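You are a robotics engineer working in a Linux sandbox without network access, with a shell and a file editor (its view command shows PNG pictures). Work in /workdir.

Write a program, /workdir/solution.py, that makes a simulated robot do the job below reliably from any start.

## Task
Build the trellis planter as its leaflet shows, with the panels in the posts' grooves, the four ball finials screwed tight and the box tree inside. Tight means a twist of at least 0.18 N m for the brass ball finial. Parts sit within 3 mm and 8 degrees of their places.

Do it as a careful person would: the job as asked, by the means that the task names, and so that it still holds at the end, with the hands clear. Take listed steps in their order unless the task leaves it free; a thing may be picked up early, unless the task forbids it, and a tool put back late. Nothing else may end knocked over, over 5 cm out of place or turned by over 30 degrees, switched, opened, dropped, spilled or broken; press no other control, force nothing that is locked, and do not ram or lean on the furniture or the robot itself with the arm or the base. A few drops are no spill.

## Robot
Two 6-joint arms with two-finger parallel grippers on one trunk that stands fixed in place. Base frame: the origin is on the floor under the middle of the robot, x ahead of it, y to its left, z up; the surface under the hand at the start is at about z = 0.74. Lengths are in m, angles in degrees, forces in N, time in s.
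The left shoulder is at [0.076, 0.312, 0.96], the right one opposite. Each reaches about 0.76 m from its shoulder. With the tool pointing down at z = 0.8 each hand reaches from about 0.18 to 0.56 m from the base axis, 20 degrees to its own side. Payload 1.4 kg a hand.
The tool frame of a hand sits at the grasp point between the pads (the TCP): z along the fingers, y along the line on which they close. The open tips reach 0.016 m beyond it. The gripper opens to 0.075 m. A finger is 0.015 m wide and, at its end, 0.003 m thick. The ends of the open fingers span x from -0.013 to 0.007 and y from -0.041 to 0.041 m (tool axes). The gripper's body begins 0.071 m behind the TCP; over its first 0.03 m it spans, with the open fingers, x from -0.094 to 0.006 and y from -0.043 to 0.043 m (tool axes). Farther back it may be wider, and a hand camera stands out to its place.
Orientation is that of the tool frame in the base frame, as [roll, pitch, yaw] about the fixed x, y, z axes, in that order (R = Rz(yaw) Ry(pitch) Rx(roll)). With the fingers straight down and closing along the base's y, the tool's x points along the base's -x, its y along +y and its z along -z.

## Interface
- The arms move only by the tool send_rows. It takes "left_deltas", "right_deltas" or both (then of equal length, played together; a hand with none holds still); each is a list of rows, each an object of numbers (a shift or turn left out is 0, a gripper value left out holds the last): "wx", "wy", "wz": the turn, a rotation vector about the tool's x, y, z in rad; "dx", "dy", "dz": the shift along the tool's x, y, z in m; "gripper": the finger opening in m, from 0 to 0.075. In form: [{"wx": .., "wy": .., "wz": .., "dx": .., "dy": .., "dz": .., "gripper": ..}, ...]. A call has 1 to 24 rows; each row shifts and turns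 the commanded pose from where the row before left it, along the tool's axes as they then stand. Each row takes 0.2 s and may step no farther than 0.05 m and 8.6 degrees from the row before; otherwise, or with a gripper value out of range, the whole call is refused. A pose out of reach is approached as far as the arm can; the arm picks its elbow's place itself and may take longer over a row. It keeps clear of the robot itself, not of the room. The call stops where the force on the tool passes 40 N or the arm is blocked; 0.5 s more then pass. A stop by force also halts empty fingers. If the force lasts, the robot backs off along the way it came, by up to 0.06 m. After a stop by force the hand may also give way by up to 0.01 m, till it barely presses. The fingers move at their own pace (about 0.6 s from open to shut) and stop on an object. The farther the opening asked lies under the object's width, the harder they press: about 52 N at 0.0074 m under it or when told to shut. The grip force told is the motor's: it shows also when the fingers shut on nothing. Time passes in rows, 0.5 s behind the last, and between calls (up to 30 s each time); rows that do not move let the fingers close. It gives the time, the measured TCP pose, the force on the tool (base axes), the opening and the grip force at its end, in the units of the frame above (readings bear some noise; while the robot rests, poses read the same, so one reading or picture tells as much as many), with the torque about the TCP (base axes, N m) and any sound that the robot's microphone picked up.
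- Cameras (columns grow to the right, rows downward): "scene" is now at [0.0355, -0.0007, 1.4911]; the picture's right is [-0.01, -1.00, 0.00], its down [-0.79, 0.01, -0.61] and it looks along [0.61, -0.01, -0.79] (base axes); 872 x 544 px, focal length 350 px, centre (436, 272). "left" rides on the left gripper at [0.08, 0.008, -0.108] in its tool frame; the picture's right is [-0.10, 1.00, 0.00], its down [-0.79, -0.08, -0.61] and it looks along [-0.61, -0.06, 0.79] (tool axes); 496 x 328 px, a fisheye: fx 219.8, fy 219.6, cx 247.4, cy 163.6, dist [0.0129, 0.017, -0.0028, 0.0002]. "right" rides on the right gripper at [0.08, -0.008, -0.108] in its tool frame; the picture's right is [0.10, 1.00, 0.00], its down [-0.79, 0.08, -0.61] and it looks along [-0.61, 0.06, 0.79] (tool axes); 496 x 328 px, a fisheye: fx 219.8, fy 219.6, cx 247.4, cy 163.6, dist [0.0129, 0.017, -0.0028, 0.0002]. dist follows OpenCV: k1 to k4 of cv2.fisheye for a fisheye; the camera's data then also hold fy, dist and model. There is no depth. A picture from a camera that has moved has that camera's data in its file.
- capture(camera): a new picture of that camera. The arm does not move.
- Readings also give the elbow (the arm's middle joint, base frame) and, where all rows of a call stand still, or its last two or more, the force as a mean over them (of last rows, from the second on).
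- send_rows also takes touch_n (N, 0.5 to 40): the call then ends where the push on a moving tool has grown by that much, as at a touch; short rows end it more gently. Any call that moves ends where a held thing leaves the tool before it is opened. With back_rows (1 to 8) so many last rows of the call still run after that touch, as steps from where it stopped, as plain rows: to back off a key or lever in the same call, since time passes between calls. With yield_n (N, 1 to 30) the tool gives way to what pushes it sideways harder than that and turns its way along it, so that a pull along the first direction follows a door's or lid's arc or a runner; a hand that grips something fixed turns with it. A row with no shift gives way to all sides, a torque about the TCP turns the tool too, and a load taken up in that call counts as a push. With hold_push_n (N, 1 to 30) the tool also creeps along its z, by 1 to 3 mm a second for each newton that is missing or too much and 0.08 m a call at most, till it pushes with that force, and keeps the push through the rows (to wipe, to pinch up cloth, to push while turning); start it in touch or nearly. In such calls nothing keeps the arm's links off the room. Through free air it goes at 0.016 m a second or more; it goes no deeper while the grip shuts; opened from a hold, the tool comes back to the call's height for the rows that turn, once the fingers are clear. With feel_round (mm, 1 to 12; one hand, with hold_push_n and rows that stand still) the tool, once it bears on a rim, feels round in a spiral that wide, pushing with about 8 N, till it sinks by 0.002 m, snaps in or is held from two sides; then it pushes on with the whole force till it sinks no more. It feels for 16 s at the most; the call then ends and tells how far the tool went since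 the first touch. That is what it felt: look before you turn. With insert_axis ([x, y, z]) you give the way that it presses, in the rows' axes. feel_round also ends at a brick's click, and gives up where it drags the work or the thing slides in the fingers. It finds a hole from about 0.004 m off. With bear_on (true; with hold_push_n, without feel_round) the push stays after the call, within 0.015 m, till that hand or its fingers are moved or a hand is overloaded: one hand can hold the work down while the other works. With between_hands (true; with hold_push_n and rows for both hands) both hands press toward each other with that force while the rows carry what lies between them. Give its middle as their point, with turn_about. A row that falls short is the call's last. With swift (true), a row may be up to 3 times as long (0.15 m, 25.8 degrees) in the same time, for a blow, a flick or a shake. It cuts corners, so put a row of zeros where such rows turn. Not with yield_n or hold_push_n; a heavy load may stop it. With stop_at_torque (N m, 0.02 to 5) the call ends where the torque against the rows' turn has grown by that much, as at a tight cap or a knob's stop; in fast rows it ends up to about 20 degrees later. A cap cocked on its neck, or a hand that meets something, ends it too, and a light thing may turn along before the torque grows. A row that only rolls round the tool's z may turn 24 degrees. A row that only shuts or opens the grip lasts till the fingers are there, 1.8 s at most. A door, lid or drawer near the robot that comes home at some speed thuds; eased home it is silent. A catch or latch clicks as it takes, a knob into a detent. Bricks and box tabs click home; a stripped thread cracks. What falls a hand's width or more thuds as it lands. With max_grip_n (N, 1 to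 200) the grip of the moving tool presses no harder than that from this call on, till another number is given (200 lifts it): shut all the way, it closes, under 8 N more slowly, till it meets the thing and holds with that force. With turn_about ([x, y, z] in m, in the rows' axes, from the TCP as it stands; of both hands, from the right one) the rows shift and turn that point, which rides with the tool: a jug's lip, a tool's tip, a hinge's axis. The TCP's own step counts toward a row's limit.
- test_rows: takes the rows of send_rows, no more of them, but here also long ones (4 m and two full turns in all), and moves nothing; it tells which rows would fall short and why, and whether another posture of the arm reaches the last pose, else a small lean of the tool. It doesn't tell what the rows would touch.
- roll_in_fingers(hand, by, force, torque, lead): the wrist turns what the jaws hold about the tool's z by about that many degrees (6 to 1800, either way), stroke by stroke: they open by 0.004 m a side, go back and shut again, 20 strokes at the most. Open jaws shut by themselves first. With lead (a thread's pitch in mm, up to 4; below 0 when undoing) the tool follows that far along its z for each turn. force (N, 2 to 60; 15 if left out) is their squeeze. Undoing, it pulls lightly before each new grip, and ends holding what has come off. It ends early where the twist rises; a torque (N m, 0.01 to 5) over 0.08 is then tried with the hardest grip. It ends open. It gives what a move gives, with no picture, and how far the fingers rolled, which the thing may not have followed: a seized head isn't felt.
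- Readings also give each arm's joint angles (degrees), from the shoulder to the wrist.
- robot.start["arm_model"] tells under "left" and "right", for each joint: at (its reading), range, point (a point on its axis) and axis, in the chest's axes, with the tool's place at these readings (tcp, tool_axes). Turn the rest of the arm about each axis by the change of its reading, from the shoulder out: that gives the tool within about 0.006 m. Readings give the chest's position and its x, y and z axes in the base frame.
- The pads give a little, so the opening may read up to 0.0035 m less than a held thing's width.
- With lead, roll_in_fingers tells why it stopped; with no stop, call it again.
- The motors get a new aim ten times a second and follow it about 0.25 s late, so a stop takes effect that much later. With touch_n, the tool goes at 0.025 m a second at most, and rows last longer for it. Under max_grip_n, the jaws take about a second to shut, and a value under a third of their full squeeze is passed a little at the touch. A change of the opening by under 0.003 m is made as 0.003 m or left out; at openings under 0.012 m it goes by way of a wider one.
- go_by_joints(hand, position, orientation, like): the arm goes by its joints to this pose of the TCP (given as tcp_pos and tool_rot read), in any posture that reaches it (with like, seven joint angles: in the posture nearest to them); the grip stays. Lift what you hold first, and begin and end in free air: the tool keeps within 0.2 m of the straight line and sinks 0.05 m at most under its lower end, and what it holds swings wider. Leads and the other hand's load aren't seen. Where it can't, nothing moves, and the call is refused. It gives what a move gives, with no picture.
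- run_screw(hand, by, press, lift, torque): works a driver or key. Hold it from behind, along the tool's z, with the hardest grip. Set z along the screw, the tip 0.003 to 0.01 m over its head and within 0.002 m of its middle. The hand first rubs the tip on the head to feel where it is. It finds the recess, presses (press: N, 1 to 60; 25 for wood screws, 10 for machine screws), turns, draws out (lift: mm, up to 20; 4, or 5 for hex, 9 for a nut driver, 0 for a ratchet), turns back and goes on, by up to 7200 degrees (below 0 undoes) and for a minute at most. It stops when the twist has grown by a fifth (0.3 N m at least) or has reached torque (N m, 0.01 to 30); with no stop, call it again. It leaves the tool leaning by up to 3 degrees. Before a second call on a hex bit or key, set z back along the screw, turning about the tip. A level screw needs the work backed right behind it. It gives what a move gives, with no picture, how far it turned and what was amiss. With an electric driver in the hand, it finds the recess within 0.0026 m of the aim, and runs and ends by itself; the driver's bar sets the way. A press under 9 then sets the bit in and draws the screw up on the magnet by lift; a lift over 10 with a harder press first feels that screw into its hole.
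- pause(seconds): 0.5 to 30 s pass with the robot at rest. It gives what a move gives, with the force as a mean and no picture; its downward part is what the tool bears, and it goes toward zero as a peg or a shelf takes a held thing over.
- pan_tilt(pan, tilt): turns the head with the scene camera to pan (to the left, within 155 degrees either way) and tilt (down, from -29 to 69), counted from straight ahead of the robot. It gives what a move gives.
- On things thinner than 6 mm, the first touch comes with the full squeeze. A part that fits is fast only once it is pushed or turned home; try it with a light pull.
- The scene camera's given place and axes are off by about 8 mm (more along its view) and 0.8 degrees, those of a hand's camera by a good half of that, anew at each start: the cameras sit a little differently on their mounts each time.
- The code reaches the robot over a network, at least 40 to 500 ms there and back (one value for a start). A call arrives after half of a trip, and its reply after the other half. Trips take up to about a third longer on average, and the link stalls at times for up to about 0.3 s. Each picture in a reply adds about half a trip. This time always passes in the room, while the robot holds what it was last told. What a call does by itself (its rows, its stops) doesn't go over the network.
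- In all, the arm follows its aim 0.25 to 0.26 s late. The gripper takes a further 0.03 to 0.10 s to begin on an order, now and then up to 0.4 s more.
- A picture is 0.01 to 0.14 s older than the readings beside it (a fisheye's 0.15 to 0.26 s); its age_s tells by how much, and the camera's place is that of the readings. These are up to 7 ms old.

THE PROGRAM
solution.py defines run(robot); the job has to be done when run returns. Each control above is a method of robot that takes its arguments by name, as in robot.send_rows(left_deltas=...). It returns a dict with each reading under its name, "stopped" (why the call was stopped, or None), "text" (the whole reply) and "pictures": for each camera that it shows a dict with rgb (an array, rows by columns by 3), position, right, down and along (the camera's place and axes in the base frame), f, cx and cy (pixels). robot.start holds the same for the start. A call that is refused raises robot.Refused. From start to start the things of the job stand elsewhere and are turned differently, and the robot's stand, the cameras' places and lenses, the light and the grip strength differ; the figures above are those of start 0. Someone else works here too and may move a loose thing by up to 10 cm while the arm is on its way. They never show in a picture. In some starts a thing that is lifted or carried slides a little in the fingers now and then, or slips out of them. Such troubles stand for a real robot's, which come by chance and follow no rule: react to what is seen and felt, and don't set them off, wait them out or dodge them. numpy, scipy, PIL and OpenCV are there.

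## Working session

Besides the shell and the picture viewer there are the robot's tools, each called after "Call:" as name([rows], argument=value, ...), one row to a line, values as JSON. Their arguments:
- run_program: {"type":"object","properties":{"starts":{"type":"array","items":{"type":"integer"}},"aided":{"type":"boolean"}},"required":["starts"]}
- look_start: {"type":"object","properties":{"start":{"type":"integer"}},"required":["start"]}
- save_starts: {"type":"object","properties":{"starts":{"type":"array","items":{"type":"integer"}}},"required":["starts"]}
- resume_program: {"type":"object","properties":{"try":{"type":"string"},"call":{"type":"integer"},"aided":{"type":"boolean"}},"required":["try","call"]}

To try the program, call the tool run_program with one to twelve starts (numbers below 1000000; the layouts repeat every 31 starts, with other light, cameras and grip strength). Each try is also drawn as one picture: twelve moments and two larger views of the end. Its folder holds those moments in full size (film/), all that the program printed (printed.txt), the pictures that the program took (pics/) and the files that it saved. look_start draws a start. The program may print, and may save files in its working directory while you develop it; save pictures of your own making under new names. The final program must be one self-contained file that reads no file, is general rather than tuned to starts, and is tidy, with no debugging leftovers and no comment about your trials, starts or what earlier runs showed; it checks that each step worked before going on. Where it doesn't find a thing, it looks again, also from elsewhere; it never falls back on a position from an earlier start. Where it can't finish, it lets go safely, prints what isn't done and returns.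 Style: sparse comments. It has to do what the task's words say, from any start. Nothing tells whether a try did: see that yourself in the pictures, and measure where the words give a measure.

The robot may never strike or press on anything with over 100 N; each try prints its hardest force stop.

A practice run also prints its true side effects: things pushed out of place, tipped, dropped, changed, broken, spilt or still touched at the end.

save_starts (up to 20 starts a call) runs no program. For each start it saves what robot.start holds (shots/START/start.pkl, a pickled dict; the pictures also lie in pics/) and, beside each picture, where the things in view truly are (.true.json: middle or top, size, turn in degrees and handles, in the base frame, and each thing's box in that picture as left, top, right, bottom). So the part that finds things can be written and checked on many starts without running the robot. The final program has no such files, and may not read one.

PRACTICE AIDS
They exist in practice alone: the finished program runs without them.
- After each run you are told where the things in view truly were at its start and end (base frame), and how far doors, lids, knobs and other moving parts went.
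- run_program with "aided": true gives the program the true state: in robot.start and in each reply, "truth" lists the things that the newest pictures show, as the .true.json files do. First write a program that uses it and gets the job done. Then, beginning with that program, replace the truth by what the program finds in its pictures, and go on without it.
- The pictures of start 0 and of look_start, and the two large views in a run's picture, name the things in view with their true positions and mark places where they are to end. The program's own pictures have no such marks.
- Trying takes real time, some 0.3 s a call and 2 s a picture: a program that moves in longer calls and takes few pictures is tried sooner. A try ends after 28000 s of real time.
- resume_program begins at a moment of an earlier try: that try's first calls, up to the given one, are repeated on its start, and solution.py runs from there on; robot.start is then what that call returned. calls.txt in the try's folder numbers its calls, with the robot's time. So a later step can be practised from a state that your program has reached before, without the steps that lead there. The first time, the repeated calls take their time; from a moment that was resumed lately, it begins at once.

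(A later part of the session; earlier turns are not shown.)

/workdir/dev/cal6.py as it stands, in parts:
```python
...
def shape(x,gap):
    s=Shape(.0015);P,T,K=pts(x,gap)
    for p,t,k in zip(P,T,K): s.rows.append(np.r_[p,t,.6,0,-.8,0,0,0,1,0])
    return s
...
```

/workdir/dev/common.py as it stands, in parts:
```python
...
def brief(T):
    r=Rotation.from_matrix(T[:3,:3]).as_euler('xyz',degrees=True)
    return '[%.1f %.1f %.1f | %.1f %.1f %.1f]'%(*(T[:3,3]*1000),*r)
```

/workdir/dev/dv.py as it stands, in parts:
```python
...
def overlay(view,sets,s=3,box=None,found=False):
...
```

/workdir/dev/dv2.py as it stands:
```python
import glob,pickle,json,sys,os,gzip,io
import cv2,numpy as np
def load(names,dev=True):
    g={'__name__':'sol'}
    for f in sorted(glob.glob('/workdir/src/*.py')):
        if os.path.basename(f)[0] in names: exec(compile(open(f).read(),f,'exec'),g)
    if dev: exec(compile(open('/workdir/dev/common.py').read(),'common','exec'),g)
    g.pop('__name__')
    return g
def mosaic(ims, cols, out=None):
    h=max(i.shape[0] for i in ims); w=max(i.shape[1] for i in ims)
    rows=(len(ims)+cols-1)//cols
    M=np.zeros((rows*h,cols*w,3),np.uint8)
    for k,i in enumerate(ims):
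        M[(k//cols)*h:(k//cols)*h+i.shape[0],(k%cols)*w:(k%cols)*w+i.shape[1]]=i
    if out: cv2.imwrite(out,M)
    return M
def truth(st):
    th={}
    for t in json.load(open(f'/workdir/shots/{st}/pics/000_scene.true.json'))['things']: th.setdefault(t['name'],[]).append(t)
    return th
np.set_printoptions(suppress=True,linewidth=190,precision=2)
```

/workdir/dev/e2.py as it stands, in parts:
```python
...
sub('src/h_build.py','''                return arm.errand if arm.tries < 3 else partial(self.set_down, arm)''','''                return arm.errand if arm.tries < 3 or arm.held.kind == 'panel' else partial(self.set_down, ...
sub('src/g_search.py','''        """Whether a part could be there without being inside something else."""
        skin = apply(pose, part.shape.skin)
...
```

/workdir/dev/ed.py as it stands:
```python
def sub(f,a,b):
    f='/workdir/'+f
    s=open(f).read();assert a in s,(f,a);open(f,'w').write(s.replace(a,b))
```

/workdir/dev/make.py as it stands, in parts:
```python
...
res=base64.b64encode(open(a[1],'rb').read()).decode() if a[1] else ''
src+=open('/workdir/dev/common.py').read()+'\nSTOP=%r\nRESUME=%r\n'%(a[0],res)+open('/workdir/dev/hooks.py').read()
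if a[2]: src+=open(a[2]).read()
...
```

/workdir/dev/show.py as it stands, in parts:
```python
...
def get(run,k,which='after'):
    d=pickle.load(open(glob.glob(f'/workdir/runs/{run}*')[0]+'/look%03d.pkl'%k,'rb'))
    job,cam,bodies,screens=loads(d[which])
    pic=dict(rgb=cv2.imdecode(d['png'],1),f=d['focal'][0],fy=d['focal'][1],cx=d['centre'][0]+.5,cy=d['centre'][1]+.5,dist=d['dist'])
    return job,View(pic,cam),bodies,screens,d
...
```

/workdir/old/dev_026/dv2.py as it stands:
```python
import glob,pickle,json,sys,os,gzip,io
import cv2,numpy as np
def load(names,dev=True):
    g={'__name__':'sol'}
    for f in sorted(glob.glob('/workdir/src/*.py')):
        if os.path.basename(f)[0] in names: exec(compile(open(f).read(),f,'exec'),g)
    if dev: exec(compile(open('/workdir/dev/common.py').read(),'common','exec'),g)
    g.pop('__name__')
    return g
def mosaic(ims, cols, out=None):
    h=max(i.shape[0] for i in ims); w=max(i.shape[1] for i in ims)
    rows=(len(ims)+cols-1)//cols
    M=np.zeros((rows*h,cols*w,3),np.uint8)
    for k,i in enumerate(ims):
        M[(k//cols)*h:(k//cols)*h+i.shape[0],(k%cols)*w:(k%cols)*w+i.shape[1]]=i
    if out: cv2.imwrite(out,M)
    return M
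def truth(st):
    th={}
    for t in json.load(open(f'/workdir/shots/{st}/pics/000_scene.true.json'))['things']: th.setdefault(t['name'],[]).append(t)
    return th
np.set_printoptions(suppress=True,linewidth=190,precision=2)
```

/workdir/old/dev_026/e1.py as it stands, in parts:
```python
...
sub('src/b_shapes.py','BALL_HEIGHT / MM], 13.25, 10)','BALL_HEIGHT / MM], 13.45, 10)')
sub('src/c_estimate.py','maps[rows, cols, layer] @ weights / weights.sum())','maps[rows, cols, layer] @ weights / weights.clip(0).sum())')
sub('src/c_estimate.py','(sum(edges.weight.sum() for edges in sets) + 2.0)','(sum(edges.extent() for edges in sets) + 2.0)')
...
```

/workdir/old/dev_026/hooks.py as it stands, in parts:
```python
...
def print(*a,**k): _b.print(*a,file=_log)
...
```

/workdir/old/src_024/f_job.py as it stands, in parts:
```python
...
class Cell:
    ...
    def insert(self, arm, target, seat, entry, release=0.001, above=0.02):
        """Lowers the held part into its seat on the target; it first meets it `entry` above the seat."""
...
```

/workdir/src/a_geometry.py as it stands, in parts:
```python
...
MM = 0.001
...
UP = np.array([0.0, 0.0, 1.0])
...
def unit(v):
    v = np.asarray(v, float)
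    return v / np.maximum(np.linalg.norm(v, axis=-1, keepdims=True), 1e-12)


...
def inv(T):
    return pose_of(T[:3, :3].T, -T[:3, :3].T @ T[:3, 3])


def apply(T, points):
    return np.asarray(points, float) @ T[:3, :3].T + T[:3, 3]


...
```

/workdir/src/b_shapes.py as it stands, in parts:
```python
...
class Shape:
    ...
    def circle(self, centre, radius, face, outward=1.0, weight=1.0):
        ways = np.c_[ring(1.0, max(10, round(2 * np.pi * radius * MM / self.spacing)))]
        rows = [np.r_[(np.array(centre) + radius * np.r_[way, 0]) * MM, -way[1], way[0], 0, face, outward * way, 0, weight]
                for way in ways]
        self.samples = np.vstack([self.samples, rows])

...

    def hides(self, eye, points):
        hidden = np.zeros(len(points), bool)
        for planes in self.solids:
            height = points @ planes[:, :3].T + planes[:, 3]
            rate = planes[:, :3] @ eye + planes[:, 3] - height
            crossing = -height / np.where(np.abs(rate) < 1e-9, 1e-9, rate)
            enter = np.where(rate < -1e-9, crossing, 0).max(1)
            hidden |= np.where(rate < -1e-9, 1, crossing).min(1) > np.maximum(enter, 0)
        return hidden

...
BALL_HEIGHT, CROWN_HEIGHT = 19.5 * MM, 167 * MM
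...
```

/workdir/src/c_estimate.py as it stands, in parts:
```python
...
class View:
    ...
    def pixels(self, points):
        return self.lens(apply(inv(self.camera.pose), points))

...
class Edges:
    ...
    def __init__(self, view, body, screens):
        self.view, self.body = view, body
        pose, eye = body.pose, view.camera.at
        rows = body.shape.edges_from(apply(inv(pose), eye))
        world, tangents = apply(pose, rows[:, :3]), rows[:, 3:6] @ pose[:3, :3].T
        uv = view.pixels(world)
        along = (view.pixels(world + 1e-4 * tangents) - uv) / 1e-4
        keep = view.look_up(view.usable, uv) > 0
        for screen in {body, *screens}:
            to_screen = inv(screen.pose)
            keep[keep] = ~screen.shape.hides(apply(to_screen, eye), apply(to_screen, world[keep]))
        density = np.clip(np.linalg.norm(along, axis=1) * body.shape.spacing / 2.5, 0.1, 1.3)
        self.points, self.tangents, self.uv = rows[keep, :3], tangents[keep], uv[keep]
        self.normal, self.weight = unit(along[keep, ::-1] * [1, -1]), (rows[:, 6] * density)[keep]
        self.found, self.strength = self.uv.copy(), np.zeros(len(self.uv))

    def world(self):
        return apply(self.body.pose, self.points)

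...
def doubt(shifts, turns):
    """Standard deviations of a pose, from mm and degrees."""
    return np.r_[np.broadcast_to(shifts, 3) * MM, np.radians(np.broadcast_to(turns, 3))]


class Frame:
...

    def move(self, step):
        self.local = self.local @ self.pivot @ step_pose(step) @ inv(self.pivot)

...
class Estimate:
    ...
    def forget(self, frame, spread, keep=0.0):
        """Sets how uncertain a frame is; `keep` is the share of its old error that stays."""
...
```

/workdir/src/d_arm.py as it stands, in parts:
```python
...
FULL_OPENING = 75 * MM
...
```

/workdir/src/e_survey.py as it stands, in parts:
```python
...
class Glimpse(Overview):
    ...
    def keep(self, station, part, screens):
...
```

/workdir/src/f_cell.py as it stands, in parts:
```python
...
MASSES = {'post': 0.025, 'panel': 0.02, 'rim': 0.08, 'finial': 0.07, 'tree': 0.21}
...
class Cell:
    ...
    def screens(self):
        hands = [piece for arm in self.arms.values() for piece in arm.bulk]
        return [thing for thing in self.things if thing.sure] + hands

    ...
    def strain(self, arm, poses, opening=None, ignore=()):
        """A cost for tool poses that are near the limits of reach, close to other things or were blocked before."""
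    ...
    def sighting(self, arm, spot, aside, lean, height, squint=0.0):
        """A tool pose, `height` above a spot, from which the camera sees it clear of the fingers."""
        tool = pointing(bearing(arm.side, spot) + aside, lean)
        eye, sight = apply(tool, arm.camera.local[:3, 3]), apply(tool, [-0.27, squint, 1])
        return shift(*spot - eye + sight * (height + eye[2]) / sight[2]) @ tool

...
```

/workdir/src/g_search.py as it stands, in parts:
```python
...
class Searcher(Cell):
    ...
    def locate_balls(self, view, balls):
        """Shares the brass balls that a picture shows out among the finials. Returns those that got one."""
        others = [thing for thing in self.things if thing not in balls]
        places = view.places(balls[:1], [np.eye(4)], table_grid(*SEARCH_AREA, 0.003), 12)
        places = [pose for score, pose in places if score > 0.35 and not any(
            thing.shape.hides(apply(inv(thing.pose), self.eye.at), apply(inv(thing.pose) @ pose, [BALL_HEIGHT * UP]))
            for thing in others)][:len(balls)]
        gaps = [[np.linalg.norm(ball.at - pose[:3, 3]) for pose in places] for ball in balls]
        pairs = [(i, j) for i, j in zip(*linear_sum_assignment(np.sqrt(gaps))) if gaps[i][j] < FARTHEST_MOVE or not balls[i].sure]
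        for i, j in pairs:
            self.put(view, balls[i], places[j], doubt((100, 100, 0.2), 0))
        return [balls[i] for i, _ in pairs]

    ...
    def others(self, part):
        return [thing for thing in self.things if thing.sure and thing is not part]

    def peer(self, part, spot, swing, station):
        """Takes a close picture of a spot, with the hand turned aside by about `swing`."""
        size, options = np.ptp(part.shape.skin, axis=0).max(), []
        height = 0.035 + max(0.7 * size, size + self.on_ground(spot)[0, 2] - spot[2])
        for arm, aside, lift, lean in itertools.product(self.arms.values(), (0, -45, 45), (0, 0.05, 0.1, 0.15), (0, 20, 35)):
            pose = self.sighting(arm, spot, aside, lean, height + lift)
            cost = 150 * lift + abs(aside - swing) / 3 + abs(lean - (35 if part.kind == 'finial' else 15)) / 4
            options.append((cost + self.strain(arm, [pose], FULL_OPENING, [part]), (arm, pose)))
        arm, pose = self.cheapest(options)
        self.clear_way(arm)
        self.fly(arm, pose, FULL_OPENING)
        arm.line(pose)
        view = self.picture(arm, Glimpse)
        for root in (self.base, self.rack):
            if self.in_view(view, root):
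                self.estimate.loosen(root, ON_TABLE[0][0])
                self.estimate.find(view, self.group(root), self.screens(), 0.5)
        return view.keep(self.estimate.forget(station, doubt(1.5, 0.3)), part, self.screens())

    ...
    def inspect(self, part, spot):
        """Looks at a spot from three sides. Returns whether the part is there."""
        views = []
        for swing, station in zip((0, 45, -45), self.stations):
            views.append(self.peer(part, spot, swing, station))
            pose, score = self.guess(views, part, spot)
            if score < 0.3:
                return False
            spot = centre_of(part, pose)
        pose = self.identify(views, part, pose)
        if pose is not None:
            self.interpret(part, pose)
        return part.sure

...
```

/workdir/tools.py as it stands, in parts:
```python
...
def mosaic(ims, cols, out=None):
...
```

View /workdir/v/a.png

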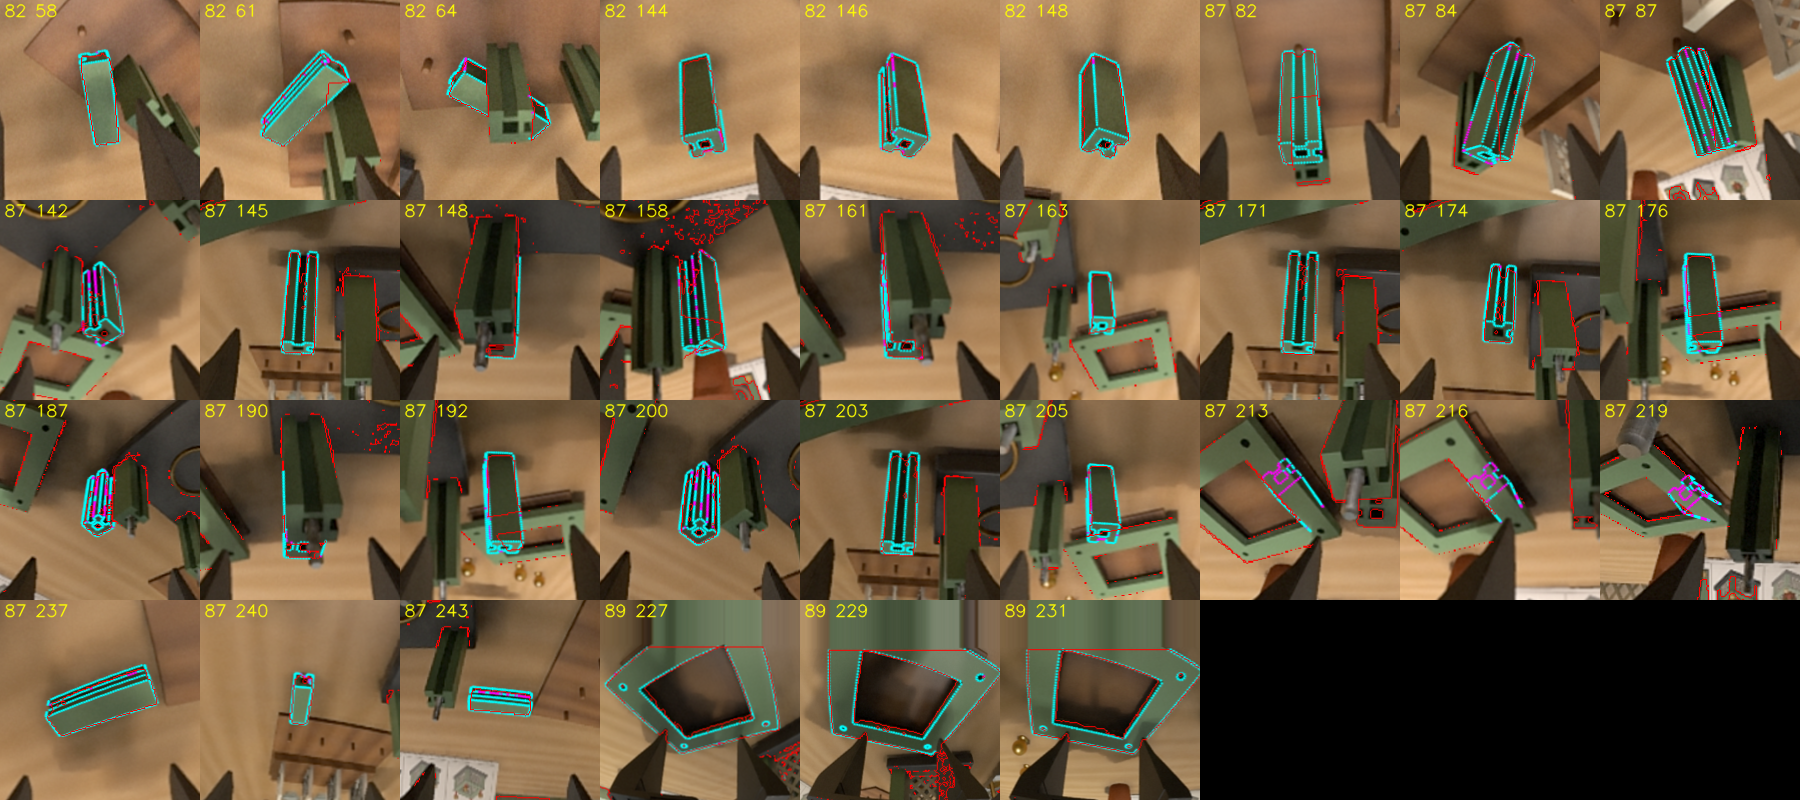

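```bash
cd /workdir; cat > /tmp/e3.py <<'E'
import sys;sys.path.insert(0,'/workdir/dev')
from ed import sub
sub('src/g_search.py','''    def peer(self, part, spot, swing, station):
        """Takes a close picture of a spot, with the hand turned aside by about `swing`."""
''','''    def peer(self, part, spot, earlier):
        """Takes a close picture of a spot, past whatever stands near and from another side than the earlier ones."""
''')
sub('src/g_search.py','''        for arm, aside, lift, lean in itertools.product(self.arms.values(), (0, -45, 45), (0, 0.05, 0.1, 0.15), (0, 20, 35)):
            pose = self.sighting(arm, spot, aside, lean, height + lift)
            cost = 150 * lift + abs(aside - swing) / 3 + abs(lean - (35 if part.kind == 'finial' else 15)) / 4
            options.append((cost + self.strain(arm, [pose], FULL_OPENING, [part]), (arm, pose)))
''','''        points, sights = spot + np.outer([0, 0.2, 0.4], size * UP), [unit(view.camera.at - spot) for view in earlier]
        for arm, aside, lift, lean in itertools.product(self.arms.values(), range(-70, 71, 35), (0, 0.05, 0.1, 0.15), (0, 20, 35)):
            pose = self.sighting(arm, spot, aside, lean, height + lift)
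            eye = apply(pose, arm.camera.local[:3, 3])
            cost = 150 * lift + abs(aside) / 10 + abs(lean - (35 if part.kind == 'finial' else 15)) / 4
            cost += sum(max(30 - 60 * np.linalg.norm(unit(eye - spot) - sight), 0) for sight in sights)
            cost += 30 * np.any([thing.hides(eye, points) for thing in self.others(part) if thing.kind in MASSES], axis=0).mean()
            options.append((cost + self.strain(arm, [pose], FULL_OPENING, [part]), (arm, pose)))
''')
sub('src/g_search.py',"view.keep(self.estimate.forget(station, doubt(1.5, 0.3)), part, self.screens())","view.keep(self.estimate.forget(self.stations[len(earlier)], doubt(1.5, 0.3)), part, self.screens())")
sub('src/g_search.py','''        for swing, station in zip((0, 45, -45), self.stations):
            views.append(self.peer(part, spot, swing, station))
''','''        for _ in self.stations:
            views.append(self.peer(part, spot, views))
''')
sub('src/g_search.py','''        places = [pose for score, pose in places if score > 0.35 and not any(
            thing.shape.hides(apply(inv(thing.pose), self.eye.at), apply(inv(thing.pose) @ pose, [BALL_HEIGHT * UP]))
            for thing in others)][:len(balls)]
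''','''        places = [pose for score, pose in places if score > 0.35 and not any(
            thing.hides(self.eye.at, apply(pose, [BALL_HEIGHT * UP])) for thing in others)][:len(balls)]
''')
sub('src/c_estimate.py','''            to_screen = inv(screen.pose)
            keep[keep] = ~screen.shape.hides(apply(to_screen, eye), apply(to_screen, world[keep]))
''','''            keep[keep] = ~screen.hides(eye, world[keep])
''')
sub('src/c_estimate.py','''    def move(self, step):
        self.local = self.local @ self.pivot''','''    def hides(self, eye, points):
        inward = inv(self.pose)
        return self.shape.hides(apply(inward, eye), apply(inward, points))

    def move(self, step):
        self.local = self.local @ self.pivot''')
E
python /tmp/e3.py; cd dev; sed -i "s/^    if sel: idx=.*/    if sel.startswith('p'): idx=[int(x) for x in sel[1:].split(',')];L+=['']\n    elif sel: idx=[idx[int(i)] for i in sel.split(',')]/" t24.py;  KINDS=finial python t24.py 032_start80 032_start82 032_start86 032_start89 031_start78 029_start61 029_start66 2>&1 | cut -c1-220
```

```text
32_start80 584 1+12s ['1.00', '0.99', '0.96'] colour [ 339. -275.  752.] tilt 152 az 3 | OLD finial None [335.9 -274.8 740.0 | 0.0 0.0 -0.1] tilt 0
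      217 0.76 [ 335. -274.  760.] tilt 0 az -151  True 
32_start82 317 2+12s ['1.00', '1.00', '0.98'] colour [ 449. -480.  755.] tilt 61 az 148 | OLD finial None [461.0 -497.2 753.4 | -74.8 86.7 44.6] tilt 89
      205 0.79 [ 450. -480.  754.] tilt 88 az 121  True 
32_start82 330 1+11s ['1.00', '0.98', '0.94'] colour [ 310. -279.  754.] tilt 144 az 25 | OLD finial None [308.0 -281.8 740.0 | 0.0 0.0 0.0] tilt 0
      203 0.77 [ 309. -280.  758.] tilt 1 az -6  True 
32_start86 292 1+13s ['1.00', '0.97', '0.95'] colour [ 524. -369.  754.] tilt 138 az -21 | OLD finial None [522.5 -367.5 740.0 | 0.0 0.0 -0.0] tilt 0
      201 0.73 [ 521. -366.  759.] tilt 0 az 166  True 
32_start89 278 2+8s ['1.00', '0.93', '0.88'] colour [ 390. -217.  751.] tilt 145 az 5 | OLD finial None [378.8 -196.7 758.8 | 172.8 87.5 90.1] tilt 93
      132 0.80 [ 387. -219.  755.] tilt 89 az -84  True 
32_start89 298 2+13s ['1.00', '0.96', '0.97'] colour [ 300. -439.  755.] tilt 67 az 92 | OLD finial None [298.7 -459.4 750.3 | 2.4 76.7 87.2] tilt 77
      186 0.74 [ 300. -440.  754.] tilt 77 az 84  True 
32_start89 311 2+11s ['1.00', '0.99', '0.99'] colour [ 299. -441.  761.] tilt 10 az 152 | OLD finial None [300.6 -442.4 740.0 | 0.0 0.0 -0.1] tilt 0
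      164 0.74 [ 300. -441.  761.] tilt 1 az 13  True 
32_start89 321 2+11s ['1.00', '1.00', '0.98'] colour [ 303. -440.  762.] tilt 18 az 118 | OLD finial None [303.8 -443.4 740.0 | 0.0 0.0 -0.0] tilt 0
      164 0.71 [ 303. -443.  760.] tilt 0 az 27  True 
31_start78 247 2+13s ['1.00', '0.99', '0.97'] colour [ 492. -307.  752.] tilt 141 az -7 | OLD finial None [490.0 -307.2 740.0 | 0.0 0.0 -0.1] tilt 0
      201 0.73 [ 491. -307.  758.] tilt 1 az 17  True 
31_start78 277 2+12s ['1.00', '0.99', '0.99'] colour [ 576. -462.  755.] tilt 61 az -174 | OLD finial None [570.1 -475.4 748.6 | 6.9 76.4 59.8] tilt 76
      201 0.78 [ 580. -460.  754.] tilt 78 az 51  True 
31_start78 292 2+12s ['1.00', '0.99', '0.96'] colour [ 385. -362.  754.] tilt 69 az 108 | OLD finial None [391.5 -380.2 746.6 | 8.3 69.1 114.3] tilt 69
      209 0.80 [ 386. -362.  753.] tilt 78 az 99  True 
31_start78 312 1+13s ['1.00', '0.99', '0.94'] colour [538. -40. 760.] tilt 18 az -98 | OLD finial None [539.1 -42.6 740.0 | 0.0 0.0 0.2] tilt 0
      214 0.75 [539. -40. 760.] tilt 0 az -122  True 
29_start61 203 2+11s ['1.00', '1.00', '0.96'] colour [ 520. -379.  762.] tilt 19 az 173 | OLD finial None [524.6 -380.5 740.0 | 0.0 0.0 0.0] tilt 0
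      224 0.74 [ 523. -379.  760.] tilt 0 az 128  True 
29_start61 231 2+10s ['1.00', '1.00', '0.96'] colour [ 556. -166.  750.] tilt 126 az 9 | OLD finial None [551.1 -166.0 740.0 | 0.0 0.0 0.1] tilt 0
      171 0.84 [ 553. -165.  752.] tilt 77 az 131  True 
29_start61 317 2+0s ['0.41', '0.21', '0.09'] colour [268. 284. 757.] tilt 117 az 44 | OLD finial None [461.6 115.9 751.6 | 6.0 89.2 -103.4] tilt 89
      1 0.00 [268. 284. 757.] tilt 80 az 60  True NONE
29_start61 336 2+13s ['1.00', '1.00', '0.96'] colour [305. 361. 753.] tilt 139 az 71 | OLD finial None [313.7 342.0 752.1 | -8.5 89.7 111.7] tilt 90
      204 0.77 [305. 361. 754.] tilt 75 az 125  True 
29_start61 352 2+15s ['0.97', '0.96', '0.96'] colour [303. 281. 751.] tilt 174 az -138 | OLD finial None [305.2 278.5 740.0 | 0.0 0.0 1.5] tilt 0
      219 0.81 [304. 280. 757.] tilt 5 az -21  True 
29_start66 252 2+14s ['1.00', '0.98', '0.91'] colour [ 429. -153.  753.] tilt 107 az 96 | OLD finial None [450.4 -163.8 747.0 | -22.9 68.4 156.5] tilt 70
      184 0.67 [ 431. -160.  753.] tilt 79 az -66  True 
29_start66 277 2+14s ['1.00', '0.91', '0.90'] colour [ 311. -241.  752.] tilt 149 az 10 | OLD finial None [321.6 -256.8 748.5 | -31.0 73.5 97.9] tilt 76
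      199 0.74 [ 310. -243.  755.] tilt 89 az -102  True 
29_start66 304 2+14s ['1.00', '1.00', '0.99'] colour [ 307. -337.  759.] tilt 15 az -180 | OLD finial None [316.0 -323.0 748.9 | -8.2 77.3 -121.0] tilt 77
      202 0.76 [ 308. -339.  755.] tilt 76 az -113  True 
29_start66 315 2+15s ['0.99', '1.00', '0.97'] colour [ 312. -338.  752.] tilt 153 az 2 | OLD finial None [318.0 -323.3 749.4 | -6.6 76.7 -120.8] tilt 77
      209 0.85 [ 311. -339.  753.] tilt 77 az -113  True 
29_start66 348 2+15s ['0.99', '0.99', '0.97'] colour [ 301. -361.  753.] tilt 151 az -12 | OLD finial None [300.6 -361.9 740.0 | 0.0 0.0 -0.2] tilt 0
      192 0.75 [ 301. -361.  756.] tilt 3 az 7  True 
```

View /workdir/v/a.png

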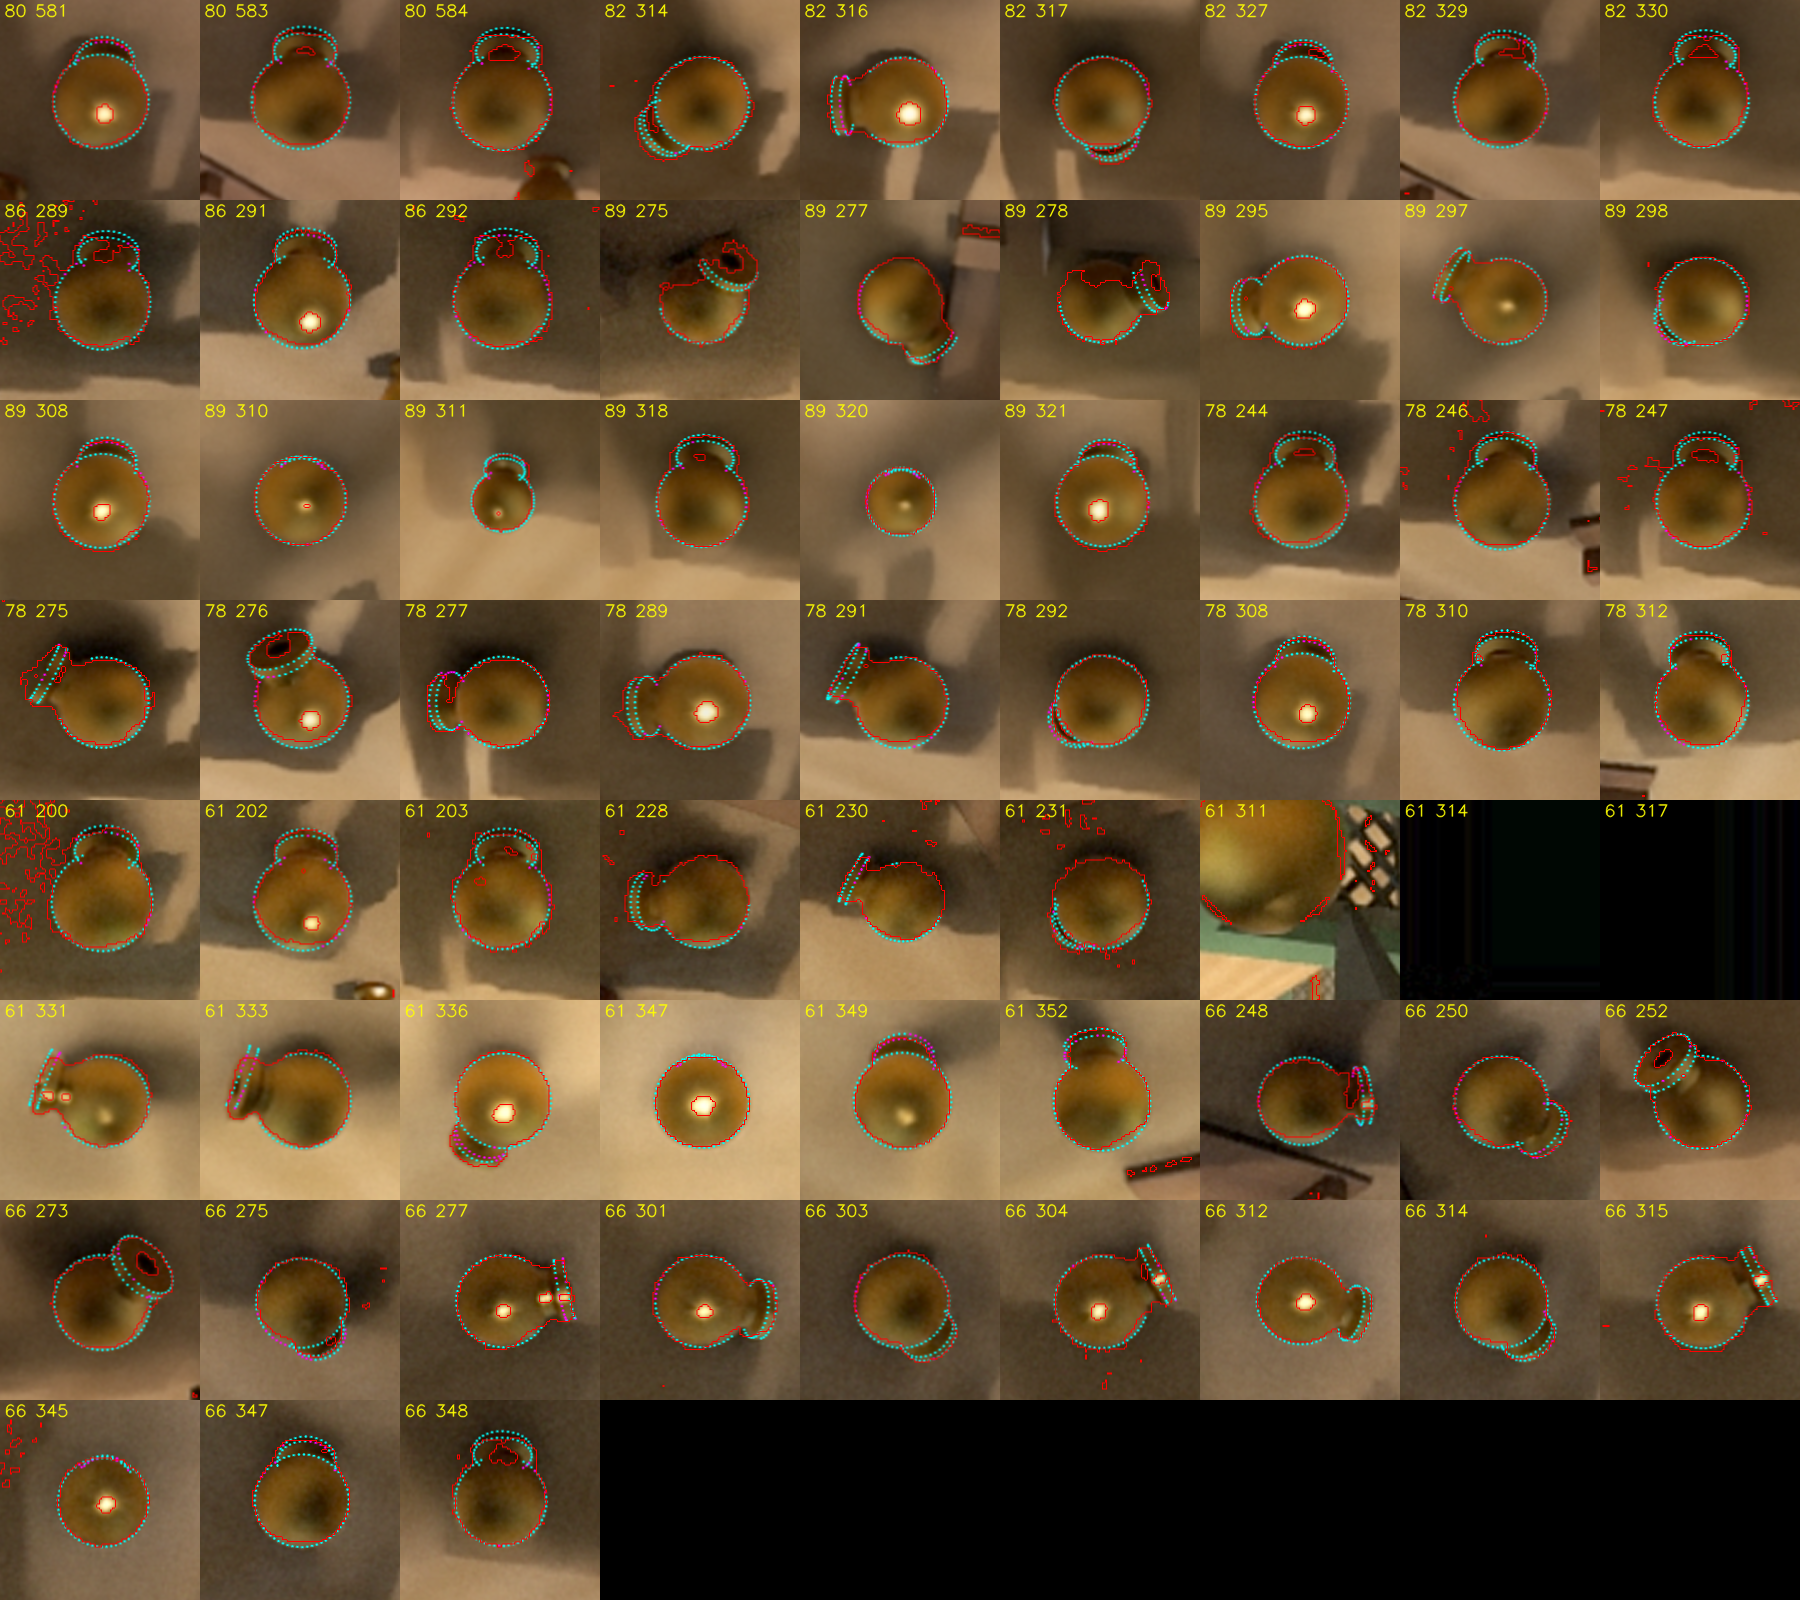

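```bash
cd /workdir/dev; cat > /tmp/r1.py <<'E'
import sys;sys.path.insert(0,'/workdir/dev')
from show import *
ims=[]
for run,k in(('032_start83',220),('032_start83',218),('032_start83',217)):
    job,v,b,sc,d=get(run,k);im=overlay(v,[],sc,1.5)
    for z,col in((0.005,(0,255,255)),(0.017,(255,0,255))):
      for x in range(-80,81,20):
        for y in range(-80,81,20):
            p=v.pixels(apply(job.rest.pose,[x*MM,y*MM,z]))*1.5
            cv2.circle(im,tuple(np.int32(p).tolist()),4 if x==y==0 else 2,col,-1)
    ims.append(im)
print(brief(job.rest.pose))
mosaic(ims,3,'/workdir/v/b.png')
E
python /tmp/r1.py; KINDS=none python t24.py 032_start83:p3 028_start45:p3,6 028_start46:p3,8 028_start47:p3,8 028_start49:p3,8 028_start48:p3,8 028_start52:p3 2>&1 | cut -c1-150
```

```text
[458.7 -188.3 740.0 | 0.0 0.0 1.3]
32_start83 218 2+1s ['0.81', '0.69', '0.56'] colour [ 420. -227.  769.] tilt 9 az 98 | OLD 20 right [ 0.435 -0.178  0.757] [470.1 -153.8 804.5 | -179.
      2018 0.83 [ 417. -230.  765.] tilt 11 az 120  True 
28_start45 64 2+1s ['0.67', '0.79', '0.70'] colour [243. 189. 746.] tilt 91 az -37 | OLD 1 left [0.248 0.188 0.74 ] [248.8 188.1 864.2 | -179.9 0.1 14
      187 0.97 [239. 186. 746.] tilt 90 az -36  True 
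28_start45 85 2+1s ['0.99', '0.78', '0.67'] colour [238. 184. 748.] tilt 98 az -35 | OLD 2 left [0.248 0.188 0.74 ] [247.6 187.8 865.1 | -179.6 0.1 14
      389 0.98 [237. 185. 745.] tilt 91 az -36  True 
28_start46 67 2+1s ['0.98', '0.97', '0.87'] colour [467.  83. 791.] tilt 27 az 165 | OLD 0 left [0.335 0.044 0.766] [335.0 44.8 996.8 | 179.8 20.0 136
      333 0.45 [457.  80. 785.] tilt 22 az 151  False NONE
28_start46 83 2+1s ['1.00', '0.85', '0.90'] colour [465.  73. 778.] tilt 99 az 2 | OLD 9 left [0.47  0.068 0.74 ] [407.9 101.7 973.0 | -179.8 19.9 150
      589 0.81 [460.  75. 783.] tilt 99 az 1  True 
28_start47 54 2+1s ['0.96', '0.93', '0.90'] colour [ 574. -270.  778.] tilt 38 az 178 | OLD 7 right [ 0.539 -0.167  0.74 ] [536.8 -165.2 971.9 | 179.6
      258 0.32 [ 581. -272.  780.] tilt 35 az -175  False NONE
28_start47 65 2+1s ['0.13', '0.16', '0.68'] colour [ 542. -240.  796.] tilt 113 az -34 | OLD 8 right [ 0.42  -0.14   0.757] [420.5 -138.8 989.8 | 179.
      200 0.39 [ 552. -249.  797.] tilt 108 az -39  True NONE
28_start49 63 2+1s ['1.00', '1.00', '0.99'] colour [441.  -4. 788.] tilt 33 az 148 | OLD 6 left [0.335 0.033 0.766] [334.6 34.6 995.0 | -180.0 19.3 13
      362 0.39 [437.  -3. 785.] tilt 31 az 143  False NONE
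28_start49 77 2+1s ['0.98', '1.00', '0.94'] colour [474.  -1. 777.] tilt 70 az -178 | OLD 0 left [0.28 0.14 0.74] [280.5 139.1 972.1 | 179.9 20.1 143.
      385 0.45 [475.   1. 779.] tilt 72 az -177  True 
28_start48 61 2+7s ['1.00', '1.00', '0.90'] colour [384.  72. 780.] tilt 42 az 94 | OLD 4 left [0.378 0.12  0.766] [378.5 119.5 892.0 | 179.8 20.0 150
      213 0.40 [386.  80. 786.] tilt 57 az 79  False NONE
28_start48 76 2+8s ['1.00', '1.00', '1.00'] colour [382.  74. 780.] tilt 33 az 139 | OLD 8 left [0.42 0.   0.74] [420.7 0.6 865.7 | 179.8 20.0 140.2]
      198 0.35 [379.  75. 781.] tilt 29 az 152  False NONE
28_start52 74 2+8s ['1.00', '0.96', '0.96'] colour [286.  75. 794.] tilt 179 az 6 | OLD 1 left [0.284 0.074 0.766] [284.8 74.0 890.8 | 179.8 0.1 134.8
      553 0.86 [281.  77. 809.] tilt 0 az 28  True 
```

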